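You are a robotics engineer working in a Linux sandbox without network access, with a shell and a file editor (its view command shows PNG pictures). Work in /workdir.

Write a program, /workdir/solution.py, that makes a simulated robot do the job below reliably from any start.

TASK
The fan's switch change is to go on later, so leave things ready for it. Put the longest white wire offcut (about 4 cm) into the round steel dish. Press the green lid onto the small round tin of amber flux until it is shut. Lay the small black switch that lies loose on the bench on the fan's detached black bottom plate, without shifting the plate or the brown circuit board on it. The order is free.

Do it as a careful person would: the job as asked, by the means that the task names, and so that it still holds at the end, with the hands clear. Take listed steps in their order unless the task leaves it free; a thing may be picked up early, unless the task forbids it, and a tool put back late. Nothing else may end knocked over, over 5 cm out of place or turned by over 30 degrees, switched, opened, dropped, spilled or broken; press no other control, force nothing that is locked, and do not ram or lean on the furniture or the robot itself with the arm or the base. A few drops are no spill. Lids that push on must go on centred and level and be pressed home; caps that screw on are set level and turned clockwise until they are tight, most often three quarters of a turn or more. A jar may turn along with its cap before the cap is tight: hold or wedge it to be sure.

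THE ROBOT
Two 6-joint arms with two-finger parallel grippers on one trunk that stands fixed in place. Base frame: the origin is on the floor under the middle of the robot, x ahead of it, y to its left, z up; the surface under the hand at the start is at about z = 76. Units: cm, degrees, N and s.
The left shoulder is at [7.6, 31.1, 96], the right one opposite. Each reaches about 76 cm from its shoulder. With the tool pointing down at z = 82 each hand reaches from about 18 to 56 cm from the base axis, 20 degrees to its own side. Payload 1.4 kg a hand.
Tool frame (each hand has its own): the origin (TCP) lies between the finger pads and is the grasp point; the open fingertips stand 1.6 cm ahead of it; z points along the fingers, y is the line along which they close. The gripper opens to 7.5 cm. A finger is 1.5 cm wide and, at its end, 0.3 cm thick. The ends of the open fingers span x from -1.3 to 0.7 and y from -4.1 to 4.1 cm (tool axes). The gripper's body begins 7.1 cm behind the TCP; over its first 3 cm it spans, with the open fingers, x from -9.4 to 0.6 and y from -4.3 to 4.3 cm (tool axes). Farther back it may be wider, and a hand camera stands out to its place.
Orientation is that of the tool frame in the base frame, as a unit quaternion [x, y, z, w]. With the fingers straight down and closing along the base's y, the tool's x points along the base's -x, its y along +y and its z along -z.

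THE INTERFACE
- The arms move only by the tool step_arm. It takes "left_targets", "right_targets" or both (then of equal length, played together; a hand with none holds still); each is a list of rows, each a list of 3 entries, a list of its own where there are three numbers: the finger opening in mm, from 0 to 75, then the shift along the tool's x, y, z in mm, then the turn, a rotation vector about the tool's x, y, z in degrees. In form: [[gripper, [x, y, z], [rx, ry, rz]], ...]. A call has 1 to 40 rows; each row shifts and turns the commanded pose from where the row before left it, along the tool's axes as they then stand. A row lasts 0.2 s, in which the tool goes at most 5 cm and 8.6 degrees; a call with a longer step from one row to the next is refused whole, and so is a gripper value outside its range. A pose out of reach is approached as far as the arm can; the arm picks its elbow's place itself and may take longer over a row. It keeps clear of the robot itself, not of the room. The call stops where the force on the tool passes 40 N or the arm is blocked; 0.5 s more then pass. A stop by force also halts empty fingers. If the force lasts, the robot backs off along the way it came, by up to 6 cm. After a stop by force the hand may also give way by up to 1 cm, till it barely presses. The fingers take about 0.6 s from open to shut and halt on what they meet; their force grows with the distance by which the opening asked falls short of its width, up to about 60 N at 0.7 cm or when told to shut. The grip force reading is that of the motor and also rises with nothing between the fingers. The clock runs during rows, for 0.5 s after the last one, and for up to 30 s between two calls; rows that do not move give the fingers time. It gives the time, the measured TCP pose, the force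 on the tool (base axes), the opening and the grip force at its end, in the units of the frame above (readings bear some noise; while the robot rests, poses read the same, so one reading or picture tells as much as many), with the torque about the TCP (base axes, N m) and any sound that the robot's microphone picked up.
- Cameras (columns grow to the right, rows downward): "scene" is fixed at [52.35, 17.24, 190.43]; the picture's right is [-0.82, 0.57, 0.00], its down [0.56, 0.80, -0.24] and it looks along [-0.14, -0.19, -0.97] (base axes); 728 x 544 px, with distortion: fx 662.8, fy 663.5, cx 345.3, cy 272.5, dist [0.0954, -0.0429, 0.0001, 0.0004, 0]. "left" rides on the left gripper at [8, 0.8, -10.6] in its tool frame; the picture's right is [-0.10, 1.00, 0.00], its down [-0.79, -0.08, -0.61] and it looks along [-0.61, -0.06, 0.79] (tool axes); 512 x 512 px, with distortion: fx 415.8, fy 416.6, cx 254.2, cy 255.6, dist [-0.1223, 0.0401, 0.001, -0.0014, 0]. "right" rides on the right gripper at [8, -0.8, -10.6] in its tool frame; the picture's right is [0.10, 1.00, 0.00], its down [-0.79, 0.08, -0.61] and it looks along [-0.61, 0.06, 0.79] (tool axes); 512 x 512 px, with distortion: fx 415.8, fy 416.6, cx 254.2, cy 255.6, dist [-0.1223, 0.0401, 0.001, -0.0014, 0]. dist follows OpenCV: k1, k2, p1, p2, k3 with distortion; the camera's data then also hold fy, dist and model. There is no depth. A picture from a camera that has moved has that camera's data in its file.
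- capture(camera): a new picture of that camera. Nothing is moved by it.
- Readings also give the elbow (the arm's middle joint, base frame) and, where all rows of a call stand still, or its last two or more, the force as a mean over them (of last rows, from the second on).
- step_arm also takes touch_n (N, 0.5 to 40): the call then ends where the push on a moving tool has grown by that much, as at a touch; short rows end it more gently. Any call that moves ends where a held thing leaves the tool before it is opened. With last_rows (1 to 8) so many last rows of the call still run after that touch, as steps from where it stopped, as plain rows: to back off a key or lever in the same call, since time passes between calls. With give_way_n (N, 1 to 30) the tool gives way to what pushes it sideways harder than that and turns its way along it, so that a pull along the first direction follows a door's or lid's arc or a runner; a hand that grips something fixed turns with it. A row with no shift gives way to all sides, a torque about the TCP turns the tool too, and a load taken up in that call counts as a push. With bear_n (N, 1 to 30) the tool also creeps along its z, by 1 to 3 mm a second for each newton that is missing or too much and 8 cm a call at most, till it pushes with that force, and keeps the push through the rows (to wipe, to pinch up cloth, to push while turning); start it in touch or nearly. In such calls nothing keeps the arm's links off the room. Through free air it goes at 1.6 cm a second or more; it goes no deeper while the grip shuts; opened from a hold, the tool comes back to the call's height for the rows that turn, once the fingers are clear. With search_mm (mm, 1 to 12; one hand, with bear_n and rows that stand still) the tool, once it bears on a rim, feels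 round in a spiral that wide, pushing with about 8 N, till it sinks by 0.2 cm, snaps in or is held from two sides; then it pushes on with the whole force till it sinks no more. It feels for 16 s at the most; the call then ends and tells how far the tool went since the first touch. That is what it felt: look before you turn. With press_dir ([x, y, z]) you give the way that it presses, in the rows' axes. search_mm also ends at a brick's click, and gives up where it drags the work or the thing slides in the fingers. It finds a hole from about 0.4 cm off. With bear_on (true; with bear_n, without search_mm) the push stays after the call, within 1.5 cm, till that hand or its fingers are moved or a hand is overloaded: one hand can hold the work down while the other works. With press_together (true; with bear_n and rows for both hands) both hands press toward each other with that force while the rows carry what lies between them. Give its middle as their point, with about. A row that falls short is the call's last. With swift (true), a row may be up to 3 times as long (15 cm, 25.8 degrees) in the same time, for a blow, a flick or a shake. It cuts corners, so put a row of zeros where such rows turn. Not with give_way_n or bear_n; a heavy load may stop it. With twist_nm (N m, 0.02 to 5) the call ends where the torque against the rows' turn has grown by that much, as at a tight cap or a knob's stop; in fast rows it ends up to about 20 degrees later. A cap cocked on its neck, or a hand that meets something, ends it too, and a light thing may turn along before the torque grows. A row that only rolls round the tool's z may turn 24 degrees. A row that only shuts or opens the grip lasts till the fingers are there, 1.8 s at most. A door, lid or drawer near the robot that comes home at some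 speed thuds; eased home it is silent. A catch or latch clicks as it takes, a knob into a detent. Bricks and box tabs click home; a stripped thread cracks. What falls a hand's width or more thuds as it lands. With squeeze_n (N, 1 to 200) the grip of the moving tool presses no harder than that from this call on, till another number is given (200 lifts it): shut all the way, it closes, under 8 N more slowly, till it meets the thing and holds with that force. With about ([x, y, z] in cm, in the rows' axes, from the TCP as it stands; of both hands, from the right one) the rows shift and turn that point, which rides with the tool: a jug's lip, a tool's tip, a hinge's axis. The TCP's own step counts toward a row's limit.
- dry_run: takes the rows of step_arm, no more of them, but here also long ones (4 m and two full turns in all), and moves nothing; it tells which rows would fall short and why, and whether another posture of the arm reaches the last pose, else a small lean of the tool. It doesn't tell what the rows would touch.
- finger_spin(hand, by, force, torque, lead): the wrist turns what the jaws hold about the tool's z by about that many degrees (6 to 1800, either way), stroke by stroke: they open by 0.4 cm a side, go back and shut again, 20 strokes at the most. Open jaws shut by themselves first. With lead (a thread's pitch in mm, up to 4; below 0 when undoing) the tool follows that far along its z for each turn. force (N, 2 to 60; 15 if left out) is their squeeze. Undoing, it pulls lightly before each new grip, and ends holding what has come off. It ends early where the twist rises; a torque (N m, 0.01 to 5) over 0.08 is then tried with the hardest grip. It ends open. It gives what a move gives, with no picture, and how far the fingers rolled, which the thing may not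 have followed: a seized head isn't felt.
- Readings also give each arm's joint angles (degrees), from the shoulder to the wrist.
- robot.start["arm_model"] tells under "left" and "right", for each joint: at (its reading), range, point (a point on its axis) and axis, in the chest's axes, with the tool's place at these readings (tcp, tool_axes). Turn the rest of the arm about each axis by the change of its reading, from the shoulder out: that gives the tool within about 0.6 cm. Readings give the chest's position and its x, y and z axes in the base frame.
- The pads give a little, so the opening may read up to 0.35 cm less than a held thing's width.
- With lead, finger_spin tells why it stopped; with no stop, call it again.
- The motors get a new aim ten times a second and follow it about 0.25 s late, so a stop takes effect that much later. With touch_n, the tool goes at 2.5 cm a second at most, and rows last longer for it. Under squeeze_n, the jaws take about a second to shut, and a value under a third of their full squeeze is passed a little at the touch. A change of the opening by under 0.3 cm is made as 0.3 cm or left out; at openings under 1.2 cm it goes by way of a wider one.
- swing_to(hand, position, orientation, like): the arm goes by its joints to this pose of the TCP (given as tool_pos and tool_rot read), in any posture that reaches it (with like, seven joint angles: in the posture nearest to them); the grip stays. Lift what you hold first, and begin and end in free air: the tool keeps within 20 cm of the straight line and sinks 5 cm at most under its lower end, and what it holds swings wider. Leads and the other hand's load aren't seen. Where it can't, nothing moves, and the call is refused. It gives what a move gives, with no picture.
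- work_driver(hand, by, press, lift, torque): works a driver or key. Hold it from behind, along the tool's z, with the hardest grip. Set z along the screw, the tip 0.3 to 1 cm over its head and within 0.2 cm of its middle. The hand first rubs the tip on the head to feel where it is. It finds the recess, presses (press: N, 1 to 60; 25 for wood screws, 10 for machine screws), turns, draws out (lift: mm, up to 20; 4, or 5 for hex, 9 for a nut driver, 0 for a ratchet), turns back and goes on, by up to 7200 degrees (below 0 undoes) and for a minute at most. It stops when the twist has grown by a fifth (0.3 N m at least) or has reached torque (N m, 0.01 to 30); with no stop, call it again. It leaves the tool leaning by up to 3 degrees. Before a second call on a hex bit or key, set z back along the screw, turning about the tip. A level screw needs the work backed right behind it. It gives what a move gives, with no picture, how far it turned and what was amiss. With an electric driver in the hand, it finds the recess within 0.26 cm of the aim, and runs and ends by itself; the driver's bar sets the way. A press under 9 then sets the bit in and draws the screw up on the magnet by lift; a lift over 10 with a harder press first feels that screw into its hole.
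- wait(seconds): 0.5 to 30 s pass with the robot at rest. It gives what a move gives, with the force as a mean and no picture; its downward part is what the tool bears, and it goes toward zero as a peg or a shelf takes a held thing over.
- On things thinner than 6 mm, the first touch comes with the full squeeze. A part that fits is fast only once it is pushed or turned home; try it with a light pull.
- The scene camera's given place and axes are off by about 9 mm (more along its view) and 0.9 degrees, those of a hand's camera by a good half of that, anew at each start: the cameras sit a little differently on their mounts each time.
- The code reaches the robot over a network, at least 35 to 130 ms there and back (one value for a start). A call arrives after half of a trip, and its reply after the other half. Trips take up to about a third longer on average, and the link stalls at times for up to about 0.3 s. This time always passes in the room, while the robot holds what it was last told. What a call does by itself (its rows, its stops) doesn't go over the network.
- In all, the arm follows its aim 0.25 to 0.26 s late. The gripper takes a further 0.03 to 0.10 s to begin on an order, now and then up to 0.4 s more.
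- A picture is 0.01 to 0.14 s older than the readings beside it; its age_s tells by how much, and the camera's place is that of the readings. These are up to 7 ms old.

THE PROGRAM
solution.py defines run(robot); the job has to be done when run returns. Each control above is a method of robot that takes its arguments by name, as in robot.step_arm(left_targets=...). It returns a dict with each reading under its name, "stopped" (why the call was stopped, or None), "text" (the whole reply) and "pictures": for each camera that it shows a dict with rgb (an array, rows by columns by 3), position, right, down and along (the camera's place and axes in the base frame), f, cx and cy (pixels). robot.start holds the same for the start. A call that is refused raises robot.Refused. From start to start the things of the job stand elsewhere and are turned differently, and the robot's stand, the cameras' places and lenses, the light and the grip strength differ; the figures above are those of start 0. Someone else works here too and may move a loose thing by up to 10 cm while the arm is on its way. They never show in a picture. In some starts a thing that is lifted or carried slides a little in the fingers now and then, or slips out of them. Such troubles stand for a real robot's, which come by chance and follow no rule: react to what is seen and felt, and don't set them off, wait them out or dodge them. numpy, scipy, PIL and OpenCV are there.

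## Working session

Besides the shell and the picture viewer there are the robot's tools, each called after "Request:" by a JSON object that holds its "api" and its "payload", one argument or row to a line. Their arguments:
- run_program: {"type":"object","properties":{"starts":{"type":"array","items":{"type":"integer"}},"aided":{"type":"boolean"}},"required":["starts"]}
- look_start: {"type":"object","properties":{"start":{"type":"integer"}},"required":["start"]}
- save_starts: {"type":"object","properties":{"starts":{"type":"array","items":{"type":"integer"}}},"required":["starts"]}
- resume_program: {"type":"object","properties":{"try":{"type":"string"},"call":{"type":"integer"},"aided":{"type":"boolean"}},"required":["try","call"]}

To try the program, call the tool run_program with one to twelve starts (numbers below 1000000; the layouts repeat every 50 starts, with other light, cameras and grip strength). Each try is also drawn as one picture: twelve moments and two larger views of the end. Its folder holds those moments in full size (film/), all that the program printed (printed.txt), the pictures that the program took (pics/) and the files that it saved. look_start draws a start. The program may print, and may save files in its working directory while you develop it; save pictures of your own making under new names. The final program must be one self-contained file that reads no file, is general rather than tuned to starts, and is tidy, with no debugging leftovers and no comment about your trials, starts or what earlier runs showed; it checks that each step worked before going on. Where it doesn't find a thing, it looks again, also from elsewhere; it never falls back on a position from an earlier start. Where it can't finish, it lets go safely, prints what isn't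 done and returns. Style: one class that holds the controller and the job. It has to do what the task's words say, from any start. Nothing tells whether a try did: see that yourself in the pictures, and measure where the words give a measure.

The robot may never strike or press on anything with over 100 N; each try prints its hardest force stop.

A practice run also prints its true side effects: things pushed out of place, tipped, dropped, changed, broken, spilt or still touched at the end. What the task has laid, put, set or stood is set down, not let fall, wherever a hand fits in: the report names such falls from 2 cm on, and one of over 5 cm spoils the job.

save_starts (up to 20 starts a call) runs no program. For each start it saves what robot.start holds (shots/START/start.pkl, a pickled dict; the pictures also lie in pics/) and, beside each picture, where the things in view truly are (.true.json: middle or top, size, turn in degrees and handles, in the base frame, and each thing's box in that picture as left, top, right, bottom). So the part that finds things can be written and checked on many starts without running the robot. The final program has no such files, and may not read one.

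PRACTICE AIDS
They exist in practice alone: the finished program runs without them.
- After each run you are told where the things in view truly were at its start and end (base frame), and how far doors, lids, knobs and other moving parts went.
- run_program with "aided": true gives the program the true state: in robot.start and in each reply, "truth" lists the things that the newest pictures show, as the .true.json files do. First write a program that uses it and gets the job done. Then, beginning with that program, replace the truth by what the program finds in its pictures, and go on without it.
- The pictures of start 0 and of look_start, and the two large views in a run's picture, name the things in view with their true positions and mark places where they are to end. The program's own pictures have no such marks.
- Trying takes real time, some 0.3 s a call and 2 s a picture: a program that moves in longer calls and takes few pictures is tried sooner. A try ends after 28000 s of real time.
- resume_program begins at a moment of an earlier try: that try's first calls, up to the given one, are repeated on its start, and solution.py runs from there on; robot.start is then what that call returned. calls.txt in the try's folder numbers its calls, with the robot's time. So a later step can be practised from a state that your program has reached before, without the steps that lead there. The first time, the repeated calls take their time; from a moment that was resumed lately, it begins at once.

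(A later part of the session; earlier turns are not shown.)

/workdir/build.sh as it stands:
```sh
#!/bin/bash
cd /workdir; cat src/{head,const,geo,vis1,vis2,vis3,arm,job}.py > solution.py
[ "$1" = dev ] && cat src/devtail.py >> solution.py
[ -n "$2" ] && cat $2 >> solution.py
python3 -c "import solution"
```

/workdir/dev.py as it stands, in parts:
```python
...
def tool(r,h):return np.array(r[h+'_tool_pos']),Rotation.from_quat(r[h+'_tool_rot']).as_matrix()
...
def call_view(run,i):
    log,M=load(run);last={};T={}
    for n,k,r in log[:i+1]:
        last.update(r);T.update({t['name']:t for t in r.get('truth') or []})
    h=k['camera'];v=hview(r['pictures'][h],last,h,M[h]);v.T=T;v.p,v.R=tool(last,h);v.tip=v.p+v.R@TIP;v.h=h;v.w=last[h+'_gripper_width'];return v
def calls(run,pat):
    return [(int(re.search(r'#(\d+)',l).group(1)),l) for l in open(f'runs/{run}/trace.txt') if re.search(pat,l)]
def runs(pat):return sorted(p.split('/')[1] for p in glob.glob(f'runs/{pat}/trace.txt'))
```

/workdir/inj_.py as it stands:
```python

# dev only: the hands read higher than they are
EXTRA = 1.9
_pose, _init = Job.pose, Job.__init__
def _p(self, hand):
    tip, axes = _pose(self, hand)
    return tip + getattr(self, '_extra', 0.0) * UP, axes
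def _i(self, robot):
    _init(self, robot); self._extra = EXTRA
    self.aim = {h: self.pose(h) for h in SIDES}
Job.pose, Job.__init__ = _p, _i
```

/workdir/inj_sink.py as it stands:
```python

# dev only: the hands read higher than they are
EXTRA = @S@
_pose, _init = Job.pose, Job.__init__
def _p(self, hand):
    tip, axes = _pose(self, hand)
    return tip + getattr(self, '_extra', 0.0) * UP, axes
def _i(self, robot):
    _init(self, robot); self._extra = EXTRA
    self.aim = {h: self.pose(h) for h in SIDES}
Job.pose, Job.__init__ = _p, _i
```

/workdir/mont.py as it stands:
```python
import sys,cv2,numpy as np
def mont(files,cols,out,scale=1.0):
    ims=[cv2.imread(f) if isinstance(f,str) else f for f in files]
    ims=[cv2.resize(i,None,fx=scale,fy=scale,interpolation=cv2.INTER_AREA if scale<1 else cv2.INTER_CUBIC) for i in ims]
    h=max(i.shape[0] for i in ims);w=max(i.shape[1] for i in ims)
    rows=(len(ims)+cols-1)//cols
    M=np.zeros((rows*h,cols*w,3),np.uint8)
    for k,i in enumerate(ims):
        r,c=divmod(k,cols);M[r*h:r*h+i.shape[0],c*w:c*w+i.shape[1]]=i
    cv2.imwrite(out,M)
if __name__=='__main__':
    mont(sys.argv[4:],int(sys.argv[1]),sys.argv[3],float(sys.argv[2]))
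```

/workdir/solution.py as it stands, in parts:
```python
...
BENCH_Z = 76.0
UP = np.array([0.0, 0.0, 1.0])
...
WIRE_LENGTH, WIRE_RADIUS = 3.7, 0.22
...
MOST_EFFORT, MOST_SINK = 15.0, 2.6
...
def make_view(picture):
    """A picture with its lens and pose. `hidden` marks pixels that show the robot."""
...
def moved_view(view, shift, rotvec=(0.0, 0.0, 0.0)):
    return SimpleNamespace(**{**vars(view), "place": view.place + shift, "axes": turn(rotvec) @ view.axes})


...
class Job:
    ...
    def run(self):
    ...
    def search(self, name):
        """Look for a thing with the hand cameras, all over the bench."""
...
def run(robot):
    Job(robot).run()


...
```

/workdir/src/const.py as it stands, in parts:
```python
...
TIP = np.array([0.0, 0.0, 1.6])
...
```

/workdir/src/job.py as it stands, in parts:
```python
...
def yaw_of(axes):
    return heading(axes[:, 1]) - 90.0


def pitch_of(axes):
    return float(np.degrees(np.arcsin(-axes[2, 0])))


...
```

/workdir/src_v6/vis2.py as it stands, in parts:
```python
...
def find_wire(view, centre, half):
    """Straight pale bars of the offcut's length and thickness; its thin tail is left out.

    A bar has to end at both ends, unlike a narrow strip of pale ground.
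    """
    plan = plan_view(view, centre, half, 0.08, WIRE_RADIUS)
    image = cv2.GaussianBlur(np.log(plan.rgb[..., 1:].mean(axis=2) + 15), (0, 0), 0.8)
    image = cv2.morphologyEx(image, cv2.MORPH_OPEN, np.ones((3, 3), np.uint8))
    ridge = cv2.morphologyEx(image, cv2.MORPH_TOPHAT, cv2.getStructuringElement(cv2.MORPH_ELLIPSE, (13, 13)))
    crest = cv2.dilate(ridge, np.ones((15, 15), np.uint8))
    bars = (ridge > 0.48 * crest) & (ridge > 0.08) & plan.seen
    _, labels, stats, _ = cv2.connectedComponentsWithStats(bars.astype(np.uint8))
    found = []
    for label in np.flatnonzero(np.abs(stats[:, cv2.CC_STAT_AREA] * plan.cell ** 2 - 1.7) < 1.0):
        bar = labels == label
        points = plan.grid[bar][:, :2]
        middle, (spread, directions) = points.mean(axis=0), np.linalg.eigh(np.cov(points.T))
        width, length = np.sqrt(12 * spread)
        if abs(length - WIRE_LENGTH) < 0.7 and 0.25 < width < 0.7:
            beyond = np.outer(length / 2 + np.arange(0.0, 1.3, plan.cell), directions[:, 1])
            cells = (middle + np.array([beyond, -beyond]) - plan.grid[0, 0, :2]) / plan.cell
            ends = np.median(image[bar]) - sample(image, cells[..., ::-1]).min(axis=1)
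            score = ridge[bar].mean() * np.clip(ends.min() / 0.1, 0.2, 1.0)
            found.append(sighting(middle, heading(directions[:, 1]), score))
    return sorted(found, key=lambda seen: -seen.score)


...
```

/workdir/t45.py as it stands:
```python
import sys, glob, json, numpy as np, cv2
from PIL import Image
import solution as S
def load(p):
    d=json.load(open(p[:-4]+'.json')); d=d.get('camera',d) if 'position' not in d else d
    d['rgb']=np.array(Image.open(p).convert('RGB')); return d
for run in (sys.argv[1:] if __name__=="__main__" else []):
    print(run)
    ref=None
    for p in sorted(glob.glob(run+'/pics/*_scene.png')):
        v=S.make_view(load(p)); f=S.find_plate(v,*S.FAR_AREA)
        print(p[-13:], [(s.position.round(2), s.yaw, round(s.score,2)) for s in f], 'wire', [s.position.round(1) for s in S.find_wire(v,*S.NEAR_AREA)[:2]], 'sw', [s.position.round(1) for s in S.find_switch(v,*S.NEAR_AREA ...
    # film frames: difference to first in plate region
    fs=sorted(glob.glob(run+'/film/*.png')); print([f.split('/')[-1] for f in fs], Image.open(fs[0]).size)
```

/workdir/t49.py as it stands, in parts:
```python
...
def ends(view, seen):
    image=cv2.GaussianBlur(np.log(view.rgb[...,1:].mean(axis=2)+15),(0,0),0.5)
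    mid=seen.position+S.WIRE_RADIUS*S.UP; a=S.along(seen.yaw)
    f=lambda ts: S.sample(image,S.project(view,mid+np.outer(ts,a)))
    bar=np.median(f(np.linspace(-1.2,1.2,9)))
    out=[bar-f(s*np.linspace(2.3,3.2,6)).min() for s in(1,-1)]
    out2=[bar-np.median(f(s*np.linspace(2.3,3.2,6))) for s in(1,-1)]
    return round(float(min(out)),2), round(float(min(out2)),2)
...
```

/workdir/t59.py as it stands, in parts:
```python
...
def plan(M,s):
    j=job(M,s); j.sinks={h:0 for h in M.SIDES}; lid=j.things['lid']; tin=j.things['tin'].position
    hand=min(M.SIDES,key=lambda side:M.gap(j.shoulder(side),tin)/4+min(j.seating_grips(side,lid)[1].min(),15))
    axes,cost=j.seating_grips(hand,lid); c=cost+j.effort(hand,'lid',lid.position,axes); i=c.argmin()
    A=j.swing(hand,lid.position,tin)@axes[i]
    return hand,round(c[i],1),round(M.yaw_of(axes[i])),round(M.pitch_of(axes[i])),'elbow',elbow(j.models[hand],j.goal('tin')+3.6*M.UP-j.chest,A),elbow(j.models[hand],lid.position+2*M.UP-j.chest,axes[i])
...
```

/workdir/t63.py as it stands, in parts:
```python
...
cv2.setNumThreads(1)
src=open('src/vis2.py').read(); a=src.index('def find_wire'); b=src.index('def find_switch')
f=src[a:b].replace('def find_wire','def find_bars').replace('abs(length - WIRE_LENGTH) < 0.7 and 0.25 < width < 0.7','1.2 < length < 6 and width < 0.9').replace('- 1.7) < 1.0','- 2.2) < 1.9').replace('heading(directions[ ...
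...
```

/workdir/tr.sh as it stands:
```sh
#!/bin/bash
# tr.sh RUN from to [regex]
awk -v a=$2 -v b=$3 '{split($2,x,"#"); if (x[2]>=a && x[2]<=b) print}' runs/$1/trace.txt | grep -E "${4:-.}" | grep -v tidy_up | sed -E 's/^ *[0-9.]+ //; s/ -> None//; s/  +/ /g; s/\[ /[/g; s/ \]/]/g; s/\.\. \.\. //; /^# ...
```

View /workdir/v/a.png

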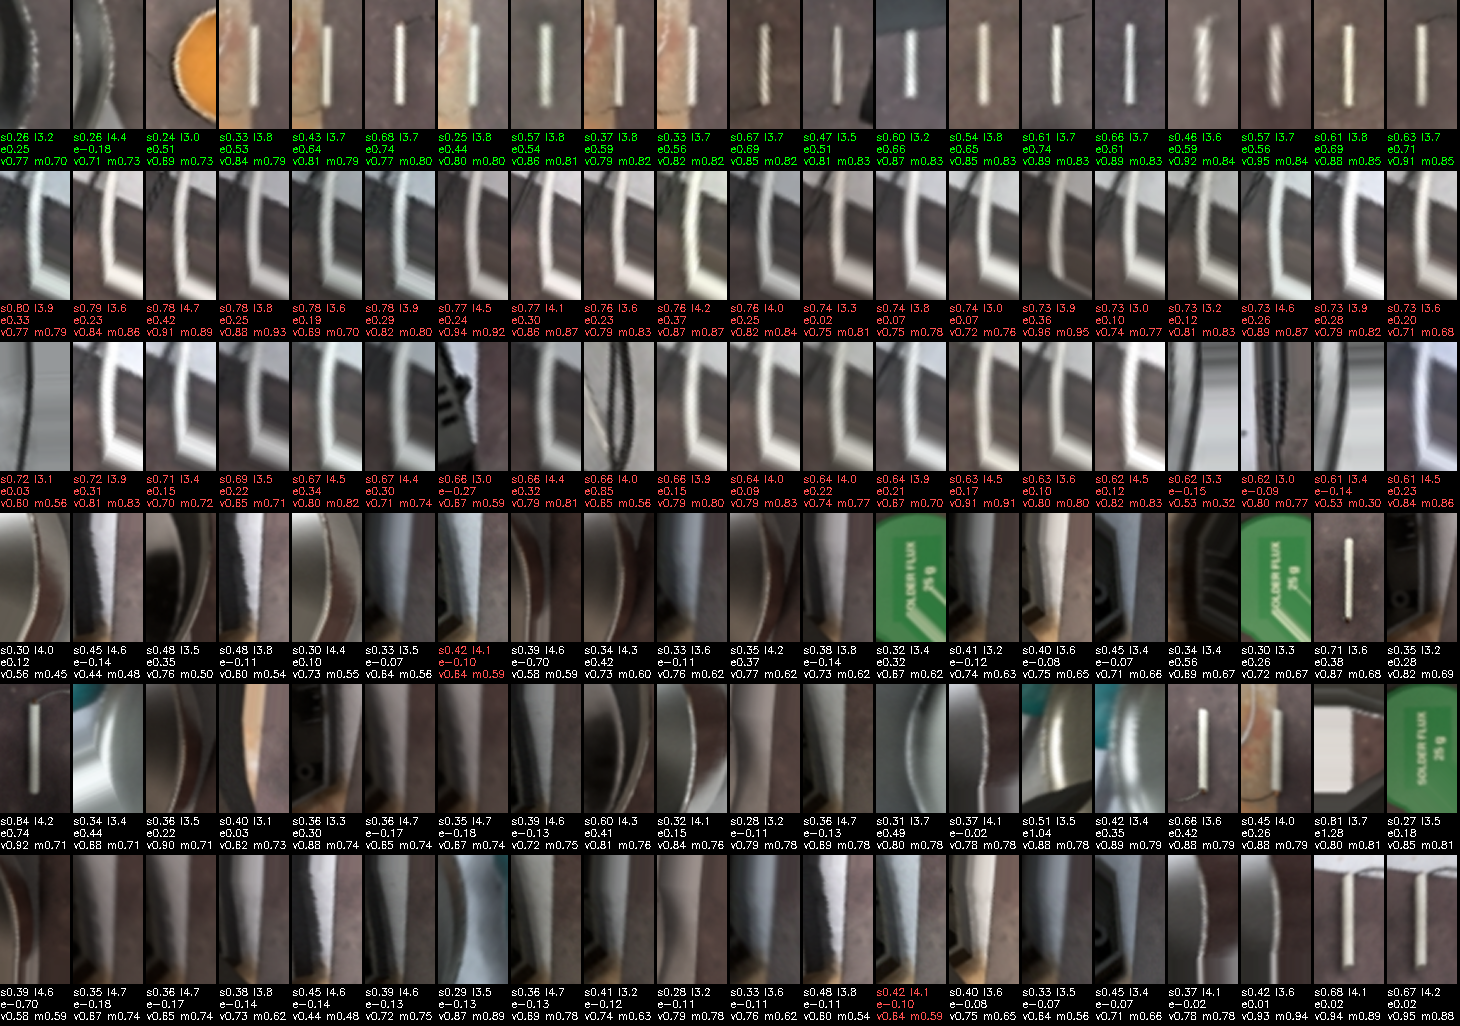

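```bash
cd /workdir && python3 - <<'EOF'
p='src/vis2.py'; s=open(p).read()
def rep(a,b,n=1):
    global s
    assert s.count(a)==n,(a,s.count(a)); s=s.replace(a,b)
rep('''    A bar has to end at both ends, unlike a narrow strip of pale ground.
''','''    A bar has to end at both ends or be evenly thick, unlike a wedge of pale ground. It looks longer to a camera
    that is lower than it reads.
''')
rep('''    found = []
    for label in np.flatnonzero(np.abs(stats[:, cv2.CC_STAT_AREA] * plan.cell ** 2 - 1.7) < 1.0):
''','''    found, longest = [], WIRE_LENGTH * (1.15 + MOST_SINK / (view.place[2] - BENCH_Z))
    for label in np.flatnonzero(np.abs(stats[:, cv2.CC_STAT_AREA] * plan.cell ** 2 - 1.8) < 1.1):
''')
rep('''abs(length - WIRE_LENGTH) < 0.7 and''','''WIRE_LENGTH - 0.7 < length < longest and''')
rep('''            score = ridge[bar].mean() * np.clip(ends.min() / 0.1, 0.2, 1.0)
''','''            quarters = np.histogram((points - middle) @ directions[:, 1], np.linspace(-0.4, 0.4, 5) * length)[0]
            evenness = (quarters.min() / quarters.max() - 0.76) / 0.13
            score = ridge[bar].mean() * np.clip(max(ends.min() / 0.1, evenness), 0.2, 1.0)
''')
open(p,'w').write(s)
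EOF
./build.sh; awk 'length>120' solution.py; python3 t48.py; cat > t67.py <<'EOF'
from dev import *
from multiprocessing import Pool
import solution as S, old_v6 as O
from t45 import load as loadpic
cv2.setNumThreads(1)
def hand(run):
    out=[]
    try: log=pickle.load(open(f'runs/{run}/log.pkl','rb')); C=calls(run,r'choose \w+ wire \[.* 85\.')
    except Exception: return out
    for i,l in C:
        pos=np.array([float(x) for x in re.search(r'\[([^\]]*)\]',l)[1].split()]); pos[2]=76
        j=next((k for k in range(i+1,min(i+6,len(log))) if log[k][0]=='capture'),None)
        if j is None or log[j][1]['camera']=='scene': continue
        v=call_view(run,j)
        if run.startswith('038'): v=moved_view(v,1.9*UP)
        a,b=([(f.position[:2].round(1).tolist(),round(f.score,2)) for f in M.find_wire(v,pos,11.3) if f.score>.3] for M in(O,S))
        out.append((run,j,a,b,v.T.get('white wire offcut',{}).get('centre')))
    return out
if __name__=='__main__':
    with Pool() as P: R=sum(P.map(hand,[r for r in runs('0*') if int(r[:3])>=15]),[])
    print(len(R))
    for r in R:
        if r[2]!=r[3]: print(*r)
    print([(f.position.round(1),round(f.score,2)) for f in S.find_wire(make_view(loadpic('runs/028_start45/pics/008_left.png')),np.array([48,-11.7,76]),9)])
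EOF
python3 t67.py
```

```text
240 pictures 57 wrong
dish runs/023_start112/pics/004_scene.png ([52.4, 18.2], 0.65) [55.0, 22.0]
dish runs/023_start157/pics/004_scene.png ([56.4, 25.8], 0.76) [55.0, 22.0]
dish shots/1082/pics/000_scene.png ([56.8, 30.8], 0.84) [55.0, 27.0]
lid runs/023_start112/pics/004_scene.png ([34.8, -22.4], 0.41) [36.4, -18.1]
lid shots/1063/pics/000_scene.png None [32.4, -20.1]
lid shots/1078/pics/000_scene.png ([58.8, 9.4], 0.11) [31.7, -11.3]
lid shots/1082/pics/000_scene.png ([31.2, -0.2], 0.26) [28.7, -3.7]
lid shots/3/pics/000_scene.png ([30.6, -7.0], 0.15) [26.4, -7.2]
lid shots/9/pics/000_scene.png ([31.8, -7.8], 0.42) [30.7, -11.7]
plate runs/010_start9/pics/003_scene.png ([61.4, -12.5], 1.03) [60.4, -16.4]
plate runs/023_start157/pics/004_scene.png ([62.0, -7.7], 0.93) [60.4, -11.4]
plate shots/1082/pics/000_scene.png ([62.3, -2.6], 0.88) [60.4, -6.4]
plate shots/9/pics/000_scene.png ([61.4, -12.5], 1.04) [60.4, -16.4]
switch runs/010_start9/pics/003_scene.png ([46.1, -25.2], 0.14) [44.6, -29.5]
switch runs/013_start19/pics/003_scene.png ([24.2, 11.0], 0.13) [40.2, -23.1]
switch runs/015_start27/pics/004_scene.png ([23.9, -17.2], 0.08) [35.6, -8.7]
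switch runs/018_start53/pics/004_scene.png ([47.5, -25.0], 0.14) [37.1, -9.4]
switch runs/018_start65/pics/004_scene.png ([23.8, 12.9], 0.13) [33.7, -18.6]
switch runs/023_start112/pics/004_scene.png ([38.2, -27.6], 0.14) [40.1, -23.9]
switch shots/10/pics/000_scene.png ([26.0, -21.3], 0.07) [36.7, -6.3]
switch shots/1004/pics/000_scene.png ([31.9, 29.6], 0.09) [30.4, -4.3]
switch shots/1006/pics/000_scene.png ([41.3, -13.9], 0.12) [36.6, -6.7]
switch shots/1007/pics/000_scene.png ([31.9, -23.4], 0.1) [43.4, -24.7]
switch shots/1010/pics/000_scene.png ([31.7, -8.2], 0.13) [36.7, -6.3]
switch shots/1015/pics/000_scene.png ([24.2, -0.6], 0.12) [33.7, -18.6]
switch shots/1019/pics/000_scene.png ([27.2, -15.6], 0.12) [40.2, -23.1]
switch shots/1027/pics/000_scene.png ([25.9, 4.2], 0.13) [35.6, -8.7]
switch shots/1035/pics/000_scene.png ([36.5, -21.1], 0.1) [43.0, -4.8]
switch shots/1044/pics/000_scene.png ([33.2, -12.9], 0.13) [37.1, -14.2]
switch shots/1048/pics/000_scene.png ([47.6, -14.8], 0.1) [32.9, -12.3]
switch shots/1055/pics/000_scene.png ([53.2, -27.0], 0.14) [48.0, -18.7]
switch shots/1065/pics/000_scene.png ([31.1, 3.3], 0.09) [33.7, -18.6]
switch shots/1076/pics/000_scene.png ([37.3, -22.0], 0.12) [37.3, -16.3]
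switch shots/1083/pics/000_scene.png ([33.1, -5.8], 0.06) [27.6, -15.6]
switch shots/19/pics/000_scene.png ([24.2, 10.7], 0.13) [40.2, -23.1]
switch shots/195/pics/000_scene.png ([25.4, 8.0], 0.14) [36.0, -2.2]
switch shots/23/pics/000_scene.png ([21.8, 19.1], 0.09) [39.3, -12.0]
switch shots/26/pics/000_scene.png ([40.7, -20.2], 0.08) [37.3, -16.3]
switch shots/36/pics/000_scene.png ([24.5, 9.0], 0.14) [34.0, -17.2]
switch shots/37/pics/000_scene.png ([37.0, -15.6], 0.08) [36.4, -22.9]
switch shots/39/pics/000_scene.png ([25.3, -15.3], 0.14) [44.2, 2.4]
switch shots/4/pics/000_scene.png ([47.5, -26.4], 0.1) [30.4, -4.3]
switch shots/9/pics/000_scene.png ([50.5, -27.7], 0.05) [44.6, -29.5]
tin runs/023_start112/pics/004_scene.png ([21.4, 9.6], 1.0) [23.6, 13.6]
tin shots/1/pics/000_scene.png None [27.7, -2.1]
tin shots/1003/pics/000_scene.png ([25.4, -28.4], 0.63) [32.0, 21.2]
tin shots/1007/pics/000_scene.png ([24.4, -35.6], 0.52) [22.8, 9.6]
tin shots/1030/pics/000_scene.png ([51.4, 34.2], 0.53) [35.6, 19.3]
tin shots/1072/pics/000_scene.png ([27.8, -33.4], 0.45) [31.9, 12.9]
tin shots/1082/pics/000_scene.png ([36.0, 11.4], 0.88) [34.1, 7.8]
tin shots/22/pics/000_scene.png ([27.4, -35.0], 0.45) [31.9, 12.9]
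tin shots/39/pics/000_scene.png ([28.6, -31.2], 0.46) [26.9, 24.4]
wire runs/023_start112/pics/004_scene.png ([42.4, -2.3], 0.52) [44.4, 1.7]
wire shots/1006/pics/000_scene.png ([55.9, 19.9], 0.14) [44.6, 23.9]
wire shots/1047/pics/000_scene.png ([22.6, -34.2], 0.02) [38.4, 18.8]
wire shots/1058/pics/000_scene.png ([45.8, -39.2], 0.11) [37.9, 16.5]
wire shots/1082/pics/000_scene.png ([44.4, 31.6], 0.68) [42.8, 27.8]
250
019_start33 320 [([48.3, 19.3], 0.34)] [([59.9, 20.1], 0.4), ([48.3, 19.3], 0.34)] [49.2, 12.4, 76.2]
020_start34 247 [] [([51.2, 13.7], 0.67)] [50.0, 15.0, 76.2]
023_start68 6 [([44.5, 12.1], 0.65)] [([44.5, 12.1], 0.65), ([51.6, 23.0], 0.37)] None
037_start32 8 [([43.1, 27.9], 0.73), ([51.9, 37.7], 0.47)] [([43.1, 27.9], 0.73), ([51.9, 37.7], 0.58)] [42.8, 27.8, 76.2]
038_start19 6 [] [([53.8, 11.1], 0.64), ([60.7, 22.7], 0.42)] [51.3, 12.7, 76.2]
038_start19 186 [] [([53.5, 11.2], 0.68)] [51.3, 12.7, 76.2]
038_start19 211 [] [([53.6, 11.2], 0.67)] [51.3, 12.7, 76.2]
038_start45 6 [] [([50.7, 4.1], 0.47)] [48.4, 6.1, 76.2]
[(array([ 49.1, -10.5,  76. ]), 0.08)]
```

```bash
cd /workdir && sed 's/@S@/1.9/' inj_sink.py > inj_.py && ./build.sh dev inj_.py
```

```text
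(no output)
```

Request:
{"api": "run_program", "payload": {
  "starts": [19,112,157],
  "aided": true
}}

```text
start 19: the program ran to its end; ended at 215 s after 203 calls; force stops 0; side effects: none; picture: runs/039_start19/film.png
truly, at the start (base frame, cm): white wire offcut middle [51.3, 12.7, 76.2], turned 10.0 degrees; screw dish middle [60.0, 22.0, 78.1], turned -90.0 degrees; flux tin lid middle [44.8, -5.4, 76.4], turned -97.0 degrees; flux tin middle [28.3, 0.0, 76.9], turned -119.0 degrees; new power switch middle [40.2, -23.1, 76.7], turned -76.0 degrees; fan bottom plate middle [65.4, -11.4, 78.7], turned -68.0 degrees; new power switch button middle [40.6, -24.7, 76.4], slid to -0.0 (shut 0.0, open 0.3); torch charging plug middle [33.8, -35.1, 79.7], turned -90.0 degrees; torch slider middle [28.1, -35.5, 79.2], slid to 0.0 (shut 0.0, open 0.7); yellow torch middle [29.9, -35.5, 77.5], turned -90.0 degrees; soldering iron switch middle [29.9, -43.5, 80.0], turned to -12.0 degrees (shut -12.0, open 12.0); red meter lead middle [55.3, 40.4, 76.3]; power strip switch middle [39.0, -43.5, 80.0], turned to 12.0 degrees (shut -12.0, open 12.0); worn power switch button middle [63.1, -22.8, 80.7], slid to -0.0 (shut 0.0, open 0.3); worn power switch middle [63.9, -21.4, 80.5], turned -118.0 degrees; red battery connector middle [66.1, -12.2, 80.7], turned -68.0 degrees
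truly, at the end (base frame, cm): white wire offcut middle [59.1, 22.3, 77.6], turned -10.0 degrees; screw dish middle [60.0, 22.0, 78.1], turned -90.0 degrees; flux tin lid middle [28.4, 0.1, 77.6], turned -71.0 degrees; flux tin middle [28.4, 0.1, 76.9], turned -119.0 degrees; new power switch middle [61.1, -8.1, 80.7], turned 22.0 degrees; fan bottom plate middle [65.4, -11.4, 78.7], turned -68.0 degrees; soldering iron plug middle [30.3, -50.8, 81.0], turned -90.0 degrees; soldering iron switch middle [29.9, -43.5, 80.0], turned to -12.0 degrees (shut -12.0, open 12.0); power strip plug middle [39.3, -50.8, 81.0], turned -90.0 degrees; torch slider middle [28.1, -35.5, 79.2], slid to 0.0 (shut 0.0, open 0.7); power strip switch middle [39.0, -43.5, 80.0], turned to 12.0 degrees (shut -12.0, open 12.0); torch charging plug middle [33.8, -35.1, 79.7], turned -90.0 degrees; yellow torch middle [29.9, -35.5, 77.5], turned -90.0 degrees; power strip cord middle [49.5, -43.5, 79.0]; soldering iron cord middle [41.4, -54.6, 66.2]; red meter lead middle [55.3, 40.4, 76.3]
truly, parts that move: new power switch button slides from 0 (shut) to 3 (open) mm: -0 at the start, -0 to -0 on the way, -0 at the end; torch slider slides from 0 (shut) to 7 (open) mm: 0 at the start, 0 to 0 on the way, 0 at the end; soldering iron switch turns from -12 (shut) to 12 (open) degrees: -12 at the start, -12 to -12 on the way, -12 at the end; power strip switch turns from -12 (shut) to 12 (open) degrees: 12 at the start, 12 to 12 on the way, 12 at the end; worn power switch button slides from 0 (shut) to 3 (open) mm: -0 at the start, -0 to -0 on the way, -0 at the end; night lamp slider slides from 0 (shut) to 5 (open) mm: 0 at the start, 0 to 0 on the way, 0 at the end
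Done.
["59:the switch isn't where it was"] t 215.0 calls 204 real 217

start 112: the program ran to its end; ended at 339 s after 312 calls; force stops 0; side effects: none; picture: runs/039_start112/film.png
truly, at the start (base frame, cm): white wire offcut middle [44.4, 1.7, 76.2], turned -119.0 degrees; screw dish middle [55.0, 22.0, 78.1], turned -90.0 degrees; flux tin lid middle [36.4, -18.1, 76.4], turned 6.0 degrees; flux tin middle [23.6, 13.6, 76.9], turned -114.0 degrees; new power switch middle [40.1, -23.9, 76.7], turned 100.0 degrees; fan bottom plate middle [60.4, -11.4, 78.7], turned -68.0 degrees; new power switch button middle [39.8, -22.3, 76.4], slid to -0.0 (shut 0.0, open 0.3); torch charging plug middle [28.8, -35.1, 79.7], turned -90.0 degrees; yellow torch middle [24.9, -35.5, 77.5], turned -90.0 degrees; soldering iron switch middle [24.9, -43.5, 80.0], turned to -12.0 degrees (shut -12.0, open 12.0); power strip switch middle [34.0, -43.5, 80.0], turned to 12.0 degrees (shut -12.0, open 12.0); worn power switch button middle [58.1, -22.8, 80.7], slid to -0.0 (shut 0.0, open 0.3); worn power switch middle [58.9, -21.4, 80.5], turned -118.0 degrees; charger lead middle [51.5, -36.1, 77.8]; power strip cord middle [44.5, -43.5, 79.0]; fan speed slider middle [60.5, -21.9, 81.2], slid to 0.0 (shut 0.0, open 0.5)
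truly, at the end (base frame, cm): white wire offcut middle [54.4, 22.4, 77.6], turned 171.0 degrees; screw dish middle [55.0, 22.0, 78.1], turned -90.0 degrees; flux tin lid middle [23.5, 13.6, 77.6], turned 47.0 degrees; flux tin middle [23.5, 13.6, 76.9], turned -114.0 degrees; new power switch middle [54.8, -8.9, 80.7], turned 30.0 degrees; fan bottom plate middle [60.4, -11.4, 78.7], turned -68.0 degrees; soldering iron plug middle [25.3, -50.8, 81.0], turned -90.0 degrees; soldering iron switch middle [24.9, -43.5, 80.0], turned to -12.0 degrees (shut -12.0, open 12.0); power strip plug middle [34.3, -50.8, 81.0], turned -90.0 degrees; power strip switch middle [34.0, -43.5, 80.0], turned to 12.0 degrees (shut -12.0, open 12.0); torch charging plug middle [28.8, -35.1, 79.7], turned -90.0 degrees; torch slider middle [23.1, -35.5, 79.2], slid to 0.0 (shut 0.0, open 0.7); yellow torch middle [24.9, -35.5, 77.5], turned -90.0 degrees; power strip cord middle [44.5, -43.5, 79.0]; red meter lead middle [50.3, 40.4, 76.3]; soldering iron cord middle [36.4, -54.6, 66.2]
truly, parts that move: new power switch button slides from 0 (shut) to 3 (open) mm: -0 at the start, -0 to -0 on the way, -0 at the end; soldering iron switch turns from -12 (shut) to 12 (open) degrees: -12 at the start, -12 to -12 on the way, -12 at the end; power strip switch turns from -12 (shut) to 12 (open) degrees: 12 at the start, 12 to 12 on the way, 12 at the end; worn power switch button slides from 0 (shut) to 3 (open) mm: -0 at the start, -0 to -0 on the way, -0 at the end; fan speed slider slides from 0 (shut) to 5 (open) mm: 0 at the start, 0 to 0 on the way, 0 at the end; torch slider slides from 0 (shut) to 7 (open) mm: 0 at the start, 0 to 0 on the way, 0 at the end; night lamp slider slides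 from 0 (shut) to 5 (open) mm: 0 at the start, 0 to 0 on the way, 0 at the end; voltmeter dial turns from 0 (shut) to 90 (open) degrees: 0 at the start, 0 to 0 on the way, 0 at the end
Done.
['201:the right arm fell short', 'relay', '236:the lid sat askew on the tin'] t 339.1 calls 313 real 315

start 157: the program ran to its end; ended at 341 s after 276 calls; force stops 0; side effects: none; picture: runs/039_start157/film.png
truly, at the start (base frame, cm): white wire offcut middle [35.5, 17.1, 76.2], turned -73.0 degrees; screw dish middle [55.0, 22.0, 78.1], turned -90.0 degrees; flux tin lid middle [25.5, -12.8, 76.4], turned 66.0 degrees; flux tin middle [22.8, 9.6, 76.9], turned -167.0 degrees; new power switch middle [43.4, -24.7, 76.7], turned -101.0 degrees; fan bottom plate middle [60.4, -11.4, 78.7], turned -68.0 degrees; new power switch button middle [43.1, -26.3, 76.4], slid to -0.0 (shut 0.0, open 0.3); torch slider middle [23.1, -35.5, 79.2], slid to 0.0 (shut 0.0, open 0.7); yellow torch middle [24.9, -35.5, 77.5], turned -90.0 degrees; worn power switch button middle [58.1, -22.8, 80.7], slid to -0.0 (shut 0.0, open 0.3); power strip switch middle [34.0, -43.5, 80.0], turned to 12.0 degrees (shut -12.0, open 12.0); soldering iron switch middle [24.9, -43.5, 80.0], turned to -12.0 degrees (shut -12.0, open 12.0); worn power switch middle [58.9, -21.4, 80.5], turned -118.0 degrees; fan speed slider middle [60.5, -21.9, 81.2], slid to 0.0 (shut 0.0, open 0.5); red battery connector middle [61.1, -12.2, 80.7], turned -68.0 degrees; charger lead middle [51.5, -36.1, 77.8]
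truly, at the end (base frame, cm): white wire offcut middle [54.8, 22.6, 77.6], turned -9.0 degrees; screw dish middle [55.0, 22.0, 78.1], turned -90.0 degrees; flux tin lid middle [22.8, 9.6, 77.6], turned 70.0 degrees; flux tin middle [22.8, 9.6, 76.9], turned -167.0 degrees; new power switch middle [56.1, -7.8, 80.7], turned -154.0 degrees; fan bottom plate middle [60.4, -11.4, 78.7], turned -68.0 degrees; soldering iron plug middle [25.3, -50.8, 81.0], turned -90.0 degrees; soldering iron switch middle [24.9, -43.5, 80.0], turned to -12.0 degrees (shut -12.0, open 12.0); power strip plug middle [34.3, -50.8, 81.0], turned -90.0 degrees; power strip switch middle [34.0, -43.5, 80.0], turned to 12.0 degrees (shut -12.0, open 12.0); torch charging plug middle [28.8, -35.1, 79.7], turned -90.0 degrees; torch slider middle [23.1, -35.5, 79.2], slid to 0.0 (shut 0.0, open 0.7); yellow torch middle [24.9, -35.5, 77.5], turned -90.0 degrees; power strip cord middle [44.5, -43.5, 79.0]; red meter lead middle [50.3, 40.4, 76.3]; soldering iron cord middle [36.4, -54.6, 66.2]
truly, parts that move: new power switch button slides from 0 (shut) to 3 (open) mm: -0 at the start, -0 to 0.1 on the way, -0 at the end; torch slider slides from 0 (shut) to 7 (open) mm: 0 at the start, 0 to 0 on the way, 0 at the end; worn power switch button slides from 0 (shut) to 3 (open) mm: -0 at the start, -0 to -0 on the way, -0 at the end; power strip switch turns from -12 (shut) to 12 (open) degrees: 12 at the start, 12 to 12 on the way, 12 at the end; soldering iron switch turns from -12 (shut) to 12 (open) degrees: -12 at the start, -12 to -12 on the way, -12 at the end; fan speed slider slides from 0 (shut) to 5 (open) mm: 0 at the start, 0 to 0 on the way, 0 at the end; night lamp slider slides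 from 0 (shut) to 5 (open) mm: 0 at the start, 0 to 0 on the way, 0 at the end
Done.
["68:the switch isn't where it was", "90:the lid didn't stay in the fingers", "173:the lid didn't stay in the fingers"] t 340.5 calls 277 real 300
```

```bash
cd /workdir && ./tr.sh 039_start157 68 277 'lower|sight lid|sight tin|XX|pick|release|lid_over|press|choose' 230 | cut -c1-200
```

```text
#68 lower right [43.13 -22.62 76.] 2.60 -> True tip [43.35 -22.65 78.24] lag 1.09 w 3.24 F 5.0 sink 0.00
#68 XX sight Setback("the switch isn't where it was")
#71 choose left lid [27. -9.2 85.] -> <-62,10,0>
#74 sight lid view 7.00 -> [24.41 -15.44 78.77] y0 s0.81 t[-4.52 -3.14] TRUE [25.5, -12.8, 76.4] y66.0 t0
#74 choose left lid [24.41 -15.44 78.77] -> <-98,9,4>
#76 sight lid view 3.50 -> [24.28 -15.62 78.53] y0 s1.00 t[-2.68 -1.47] TRUE [25.5, -12.8, 76.4] y66.0 t0
#78 sight lid view 2.50 -> [24.21 -15.34 78.42] y0 s1.00 t[-2.16 -1.34] TRUE [25.5, -12.8, 76.4] y66.0 t0
#80 sight lid view 2.50 -> [24.17 -15.25 78.35] y0 s1.00 t[-2.8 -1.48] TRUE [25.5, -12.8, 76.4] y66.0 t0
#86 lower left [24.17 -15.25 78.35] 2.60 -> True tip [24.24 -15.26 80.14] lag 1.51 w 7.49 F 1.0 sink 0.00
#86 sight lid view 6.38 -> [24.17 -15.25 74.47] y0 s1.00 t[-2.83 -1.49] TRUE [25.5, -12.8, 76.4] y66.0 t0
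#90 XX pick Setback("the lid didn't stay in the fingers")
#93 choose right switch [44.65 -21.7 85.] -> <12,0,0>
#96 choose right plate [57.85 -7.09 80.] -> <24,28,0>
#96 choose right switch [44.04 -24.74 76.] -> <65,22,-0>
#108 lower right [44.08 -22.32 76.] 2.60 -> True tip [44.16 -22.35 78.26] lag 1.36 w 3.24 F 6.7 sink 0.00
#127 lower right [43.36 -24.7 76.] 2.60 -> True tip [43.41 -24.71 76.3] lag 1.40 w 3.24 F 6.9 sink 1.94
#131 pick right switch .. tip [42.95 -24.58 78.95] lag -0.41 w 1.32 F -1.6 sink 1.91
#131 choose right plate [57.85 -7.09 80.] -> <24,28,0>
#144 lower right [55.69 -7.64 80.] 2.60 -> True tip [55.87 -7.51 80.7] lag 1.51 w 1.32 F 4.1 sink 1.91
#147 release right tip [55.21 -7.9 82.82] lag -0.86 w 2.71 F -2.3 sink 1.91
#152 choose left lid [27. -9.2 85.] -> <-62,10,0>
#155 sight lid view 7.00 -> [24.45 -15.49 78.81] y0 s0.83 t[-4.3 -3.03] TRUE [25.5, -12.8, 76.4] y66.0 t0
#155 choose left lid [24.45 -15.49 78.81] -> <-98,9,4>
#157 sight lid view 3.50 -> [24.29 -15.74 78.49] y0 s1.00 t[-2.4 -1.91] TRUE [25.5, -12.8, 76.4] y66.0 t0
#159 sight lid view 2.50 -> [24.19 -15.43 78.42] y0 s1.00 t[-1.86 -1.37] TRUE [25.5, -12.8, 76.4] y66.0 t0
#161 sight lid view 2.50 -> [24.18 -15.29 78.41] y0 s1.00 t[-1.42 -1.11] TRUE [25.5, -12.8, 76.4] y66.0 t0
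#169 lower left [24.18 -15.29 78.41] 2.60 -> True tip [24.26 -15.54 80.5] lag 2.38 w 7.49 F 2.2 sink 0.00
#169 sight lid view 6.73 -> [24.18 -15.29 74.18] y0 s1.00 t[-1.44 -1.13] TRUE [25.5, -12.8, 76.4] y66.0 t0
#173 XX pick Setback("the lid didn't stay in the fingers")
#176 choose right lid [27. -9.2 85.] -> <45,0,0>
#179 sight lid view 7.00 -> [24.97 -11.82 77.6] y0 s1.00 t[-0.05 1.19] TRUE [25.5, -12.8, 76.4] y66.0 t0
#179 choose right lid [24.97 -11.82 78.4] 2.00 -> <44,0,0>
#181 sight lid view 2.50 -> [25.13 -12. 77.69] y0 s1.00 t[0.44 0.89] TRUE [25.5, -12.8, 76.4] y66.0 t0
#183 sight lid view 2.50 -> [25.1 -12.11 77.65] y0 s0.90 t[0.5 1.09] TRUE [25.5, -12.8, 76.4] y66.0 t0
#194 lower right [25.1 -12.11 78.45] 2.60 -> True tip [25.13 -12.09 78.59] lag 1.19 w 0.00 F 8.4 sink 0.00
#200 sight lid view 5.00 -> [27.9 -8.53 77.68] y0 s1.00 t[0.74 1.59] TRUE [28.3, -9.4, 76.4] y66.0 t0
#202 choose left lid [27.9 -8.53 85.] -> <-60,10,0>
#205 sight lid view 7.00 -> [27.33 -12.13 78.68] y0 s1.00 t[-4.16 -1.91] TRUE [28.3, -9.4, 76.4] y66.0 t0
#205 choose left lid [27.33 -12.13 78.68] -> <-93,9,2>
#207 sight lid view 3.50 -> [27.29 -12.27 78.35] y0 s1.00 t[-3.7 -1.28] TRUE [28.3, -9.4, 76.4] y66.0 t0
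#209 sight lid view 2.50 -> [27.18 -12.01 78.33] y0 s1.00 t[-2.9 -0.83] TRUE [28.3, -9.4, 76.4] y66.0 t0
#211 sight lid view 2.50 -> [27.14 -11.86 78.23] y0 s0.99 t[-3.56 -0.95] TRUE [28.3, -9.4, 76.4] y66.0 t0
#224 lower left [27.14 -11.86 78.23] 2.60 -> True tip [27.14 -11.85 78.44] lag 1.66 w 7.49 F 5.4 sink 0.00
#224 sight lid view 4.72 -> [27.14 -11.86 76.02] y0 s0.99 t[-3.53 -1.02] TRUE [28.3, -9.4, 76.4] y66.0 t0
#228 pick left lid .. tip [26.94 -11.46 78.58] lag -0.70 w 5.81 F -2.2 sink 2.22
#230 sight tin view 5.00 -> [22.25 7.2 75.59] y0 s0.69 t[-3.31 -1.46] TRUE [22.8, 9.6, 76.9] y-167.0 t0
#234 lid_over_rim left [22.25 7.2 77.39] -> [22.29 7.16 81.29 -0.05 -0.03] [22.22 7.32 77.42] tip [22.34 6.99 81.59] lag 0.51 w 5.81 F 0.4 sink 2.22 TRUE lid-tin [0.2 -0.5 5.1] t1 askew 0.6
#237 lid_over_rim left [22.22 7.32 77.42] -> [22.19 7.36 80.17 -0.05 -0.03] [22.15 7.37 77.43] tip [22.24 7.18 80.46] lag 0.61 w 5.81 F 2.3 sink 2.22 TRUE lid-tin [0.2 -0.3 3.9] t0 askew 0.4
#239 lid_over_rim left [22.15 7.37 77.43] -> [22.23 7.29 79.52 -0.05 -0.03] [22.18 7.46 77.45] tip [22.26 7.27 79.79] lag 0.59 w 5.76 F 1.6 sink 2.22 TRUE lid-tin [0.1 -0.4 3.3] t0 askew 0.6
#250 lower left [22.16 7.55 77.72] 1.20 -> True tip [22.17 7.59 77.93] lag 1.48 w 5.76 F 1.7 sink 2.22 TRUE lid-tin [0.1 0. 1.4] t0
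#253 release left tip [21.89 8.03 81.62] lag 0.67 w 7.18 F -3.1 sink 2.22 TRUE lid-tin [-0.1 0.1 1.1] t8
#254 sight lid view 2.50 -> [22.16 7.47 77.35] y0 s1.00 t[-10.03 -4.66] TRUE [22.7, 9.7, 78.0] y69.0 t8
#269 lower left [22.18 7.17 78.2] 1.50 -> True tip [22.2 7.13 78.4] lag 2.01 w 0.00 F 7.1 sink 2.22 TRUE lid-tin [0. 0.1 1.1] t8
#273 press_lid left tip [22.22 7.34 82.15] lag 0.69 w 0.00 F -2.0 sink 2.22 TRUE lid-tin [0. 0. 0.7] t0
```

```bash
cd /workdir && ./tr.sh 039_start112 110 205 'lower|sight tin|sight lid|XX|pick|release|lid_over|press|choose' 230 | cut -c1-200; python3 - <<'EOF'
from dev import *
log,_=load('039_start112')
for i in range(140,203,3):
    n,k,r=log[i]
    if n!='step_arm' or 'right_targets' not in k: continue
    p,R=tool(r,'right'); rows=k['right_targets']
    print(i,len(rows),'tip',p+R@TIP,'<%.1f %.1f %.1f>'%(yaw_of(R),pitch_of(R),np.degrees(np.arcsin(R[2,1]))),'F',np.array(r['right_wrist_force']),'q',np.array(r['right_joint angles']))
print([l for l in log[200][2]['text'].split('\n') if not l.startswith(('left','right','chest'))])
EOF
```

```text
#110 lower right [54.98 -8.31 80.75] 2.60 -> True tip [55. -8.22 80.66] lag 1.45 w 1.33 F 5.4 sink 1.77
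#113 release right tip [54.52 -8.73 82.52] lag -1.20 w 2.73 F -2.7 sink 1.77
#118 choose right lid [34.6 -22.4 85.] -> <15,0,0>
#121 sight lid view 7.00 -> [36.8 -17.84 77.88] y0 s0.85 t[-0.56 -0.23] TRUE [36.4, -18.1, 76.4] y6.0 t0
#121 choose right lid [36.8 -17.84 77.88] -> <22,10,-1>
#123 sight lid view 3.50 -> [36.35 -17.35 77.86] y0 s1.00 t[1.21 -0.34] TRUE [36.4, -18.1, 76.4] y6.0 t0
#125 sight lid view 2.50 -> [36.22 -17.36 77.84] y0 s1.00 t[1.96 0.27] TRUE [36.4, -18.1, 76.4] y6.0 t0
#127 sight lid view 2.50 -> [36.24 -17.59 77.77] y0 s0.95 t[2.19 0.5] TRUE [36.4, -18.1, 76.4] y6.0 t0
#136 lower right [36.24 -17.59 77.77] 2.60 -> True tip [36.22 -17.58 78.09] lag 0.80 w 7.45 F 8.4 sink 0.00
#136 sight lid view 4.35 -> [36.24 -17.6 75.92] y0 s0.94 t[2.2 0.58] TRUE [36.4, -18.1, 76.4] y6.0 t0
#140 pick right lid .. tip [35.85 -17.73 78.73] lag -0.54 w 5.83 F -1.8 sink 1.85
#142 sight tin view 5.00 -> [22.3 14.57 76.75] y0 s0.81 t[2.55 2.04] TRUE [23.6, 13.6, 76.9] y-114.0 t0
#144 lid_over_rim right [22.3 14.57 78.55] -> [22.29 14.44 81.62 -0.03 0.03] [22.52 14.44 78.52] tip [22.4 14.6 81.87] lag -0.62 w 5.83 F -1.5 sink 1.85 TRUE lid-tin [-0.3 0.3 4.2] t2 askew 4.3
#148 lid_over_rim right [22.52 14.44 78.52] -> [22.54 14.42 81.36 0.04 0.04] [22.76 14.35 78.5] tip [22.67 14.6 81.58] lag -0.29 w 5.83 F 1.4 sink 1.85 TRUE lid-tin [-0.3 0.4 3.9] t2 askew 0.5
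#151 lid_over_rim right [22.76 14.35 78.5] -> [22.74 14.46 80.56 0.05 0.03] [22.77 14.35 78.49] tip [22.86 14.62 80.8] lag 0.14 w 5.83 F -0.3 sink 1.85 TRUE lid-tin [-0.1 0.4 3.2] t2 askew 0.6
#165 lower right [22.96 14.42 78.72] 1.20 -> True tip [23.02 14.59 78.7] lag 1.54 w 5.83 F 5.3 sink 1.85 TRUE lid-tin [0.2 0.3 1.2] t11
#168 release right tip [22.75 13.62 80.75] lag -0.90 w 7.22 F -2.6 sink 1.85 TRUE lid-tin [0.2 0.3 1.2] t11
#169 sight lid view 2.50 -> [22.92 14.34 78.64] y0 s0.92 t[-7.34 8.56] TRUE [23.8, 13.9, 78.1] y50.0 t11
#182 lower right [23.03 14.6 79.51] 1.50 -> True tip [22.99 14.64 79.56] lag 1.35 w 0.00 F 5.9 sink 1.85 TRUE lid-tin [0.2 0.3 1.2] t11
#201 XX press_lid Setback('the right arm fell short')
#204 choose left lid [21.2 9.6 85.] -> <-53,-0,0>
140 4 tip [ 35.85 -17.73  78.68] <21.4 9.7 1.4> F [-3.9 -1.3 -1.8] q [ 21.5  23.3   0.  118.6  28.4  88.5   0.3]
143 3 tip [22.4  14.6  81.82] <67.5 10.0 1.5> F [-0.1 -3.9 -1.5] q [69.2 51.4  0.  63.  55.6 88.9  1.9]
146 1 tip [22.66 14.61 81.75] <67.5 13.5 3.1> F [ 2.3  5.9 -0.6] q [68.3 47.4  0.  70.7 48.3 87.2  1.6]
149 1 tip [22.86 14.68 81.12] <67.4 14.2 3.1> F [0.9 5.9 0.7] q [68.1 47.4  0.  72.2 46.2 87.2  1.4]
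152 1 tip [22.86 14.44 80.39] <67.4 14.0 3.1> F [0.7 2.4 1. ] q [68.  47.4  0.  73.8 44.6 87.2  1.3]
155 1 tip [22.99 14.46 80.01] <67.4 14.5 3.1> F [0.6 1.2 1. ] q [67.9 47.5  0.  74.6 43.3 87.1  1.2]
158 1 tip [23.02 14.48 79.53] <67.4 14.9 3.1> F [1.2 3.1 2.4] q [67.9 47.6  0.  75.7 41.8 87.1  1.2]
161 1 tip [22.96 14.45 78.9 ] <67.4 14.9 3.1> F [-0.1 -0.5  1.8] q [67.9 48.   0.  76.5 40.5 87.1  1.3]
164 1 tip [23.02 14.56 78.66] <67.4 15.3 3.1> F [-0.5  0.8  4.7] q [67.9 48.   0.  77.  39.6 87.1  1.2]
167 2 tip [22.93 14.32 78.32] <67.5 15.2 3.3> F [-0.4 -0.6  1.8] q [67.8 47.9  0.  78.1 38.7 86.9  1.2]
170 2 tip [22.78 13.6  82.56] <67.4 13.2 3.3> F [-0.9 -1.3 -3.2] q [67.6 44.9  0.  73.2 48.6 86.9  1.1]
173 1 tip [23.08 14.73 81.02] <67.5 14.9 3.3> F [0.  0.7 1.4] q [67.8 46.9  0.  73.3 44.8 87.   1.2]
176 1 tip [23.07 14.63 80.36] <67.3 15.1 3.3> F [0.8 0.3 2.3] q [67.8 47.1  0.  74.6 43.1 86.9  1.2]
179 1 tip [23.04 14.63 79.58] <67.4 15.0 3.3> F [-0.6 -0.7  2. ] q [67.8 47.7  0.  75.4 41.9 87.   1.3]
182 1 tip [22.99 14.64 79.51] <67.4 15.1 3.3> F [0.9 1.9 5.9] q [67.9 47.7  0.  75.4 41.7 87.   1.3]
185 1 tip [22.95 14.69 79.6 ] <67.6 17.2 3.3> F [3.  7.4 3.9] q [68.  45.5  0.  79.5 37.7 87.   1.3]
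188 1 tip [22.83 14.66 79.56] <67.7 19.4 3.4> F [1.9 4.  7.8] q [68.1 43.5  0.  83.7 33.4 87.   1.4]
191 1 tip [22.83 14.62 79.52] <67.9 21.4 3.4> F [1.9 4.  9.6] q [68.1 41.7  0.  87.3 29.5 87.   1.4]
194 1 tip [22.83 14.6  79.45] <67.9 23.0 3.3> F [ 1.   3.  13.8] q [68.  40.4  0.  90.2 26.2 87.   1.4]
197 1 tip [22.89 14.58 79.42] <67.9 25.0 3.4> F [ 0.2  2.5 16. ] q [68.  39.1  0.  93.2 22.6 87.   1.4]
200 8 tip [22.86 14.66 79.64] <67.5 14.7 3.2> F [ -3.2 -10.4   0. ] q [68.1 47.9  0.  74.7 42.6 87.   1.3]
['time_s: 218.5']
```

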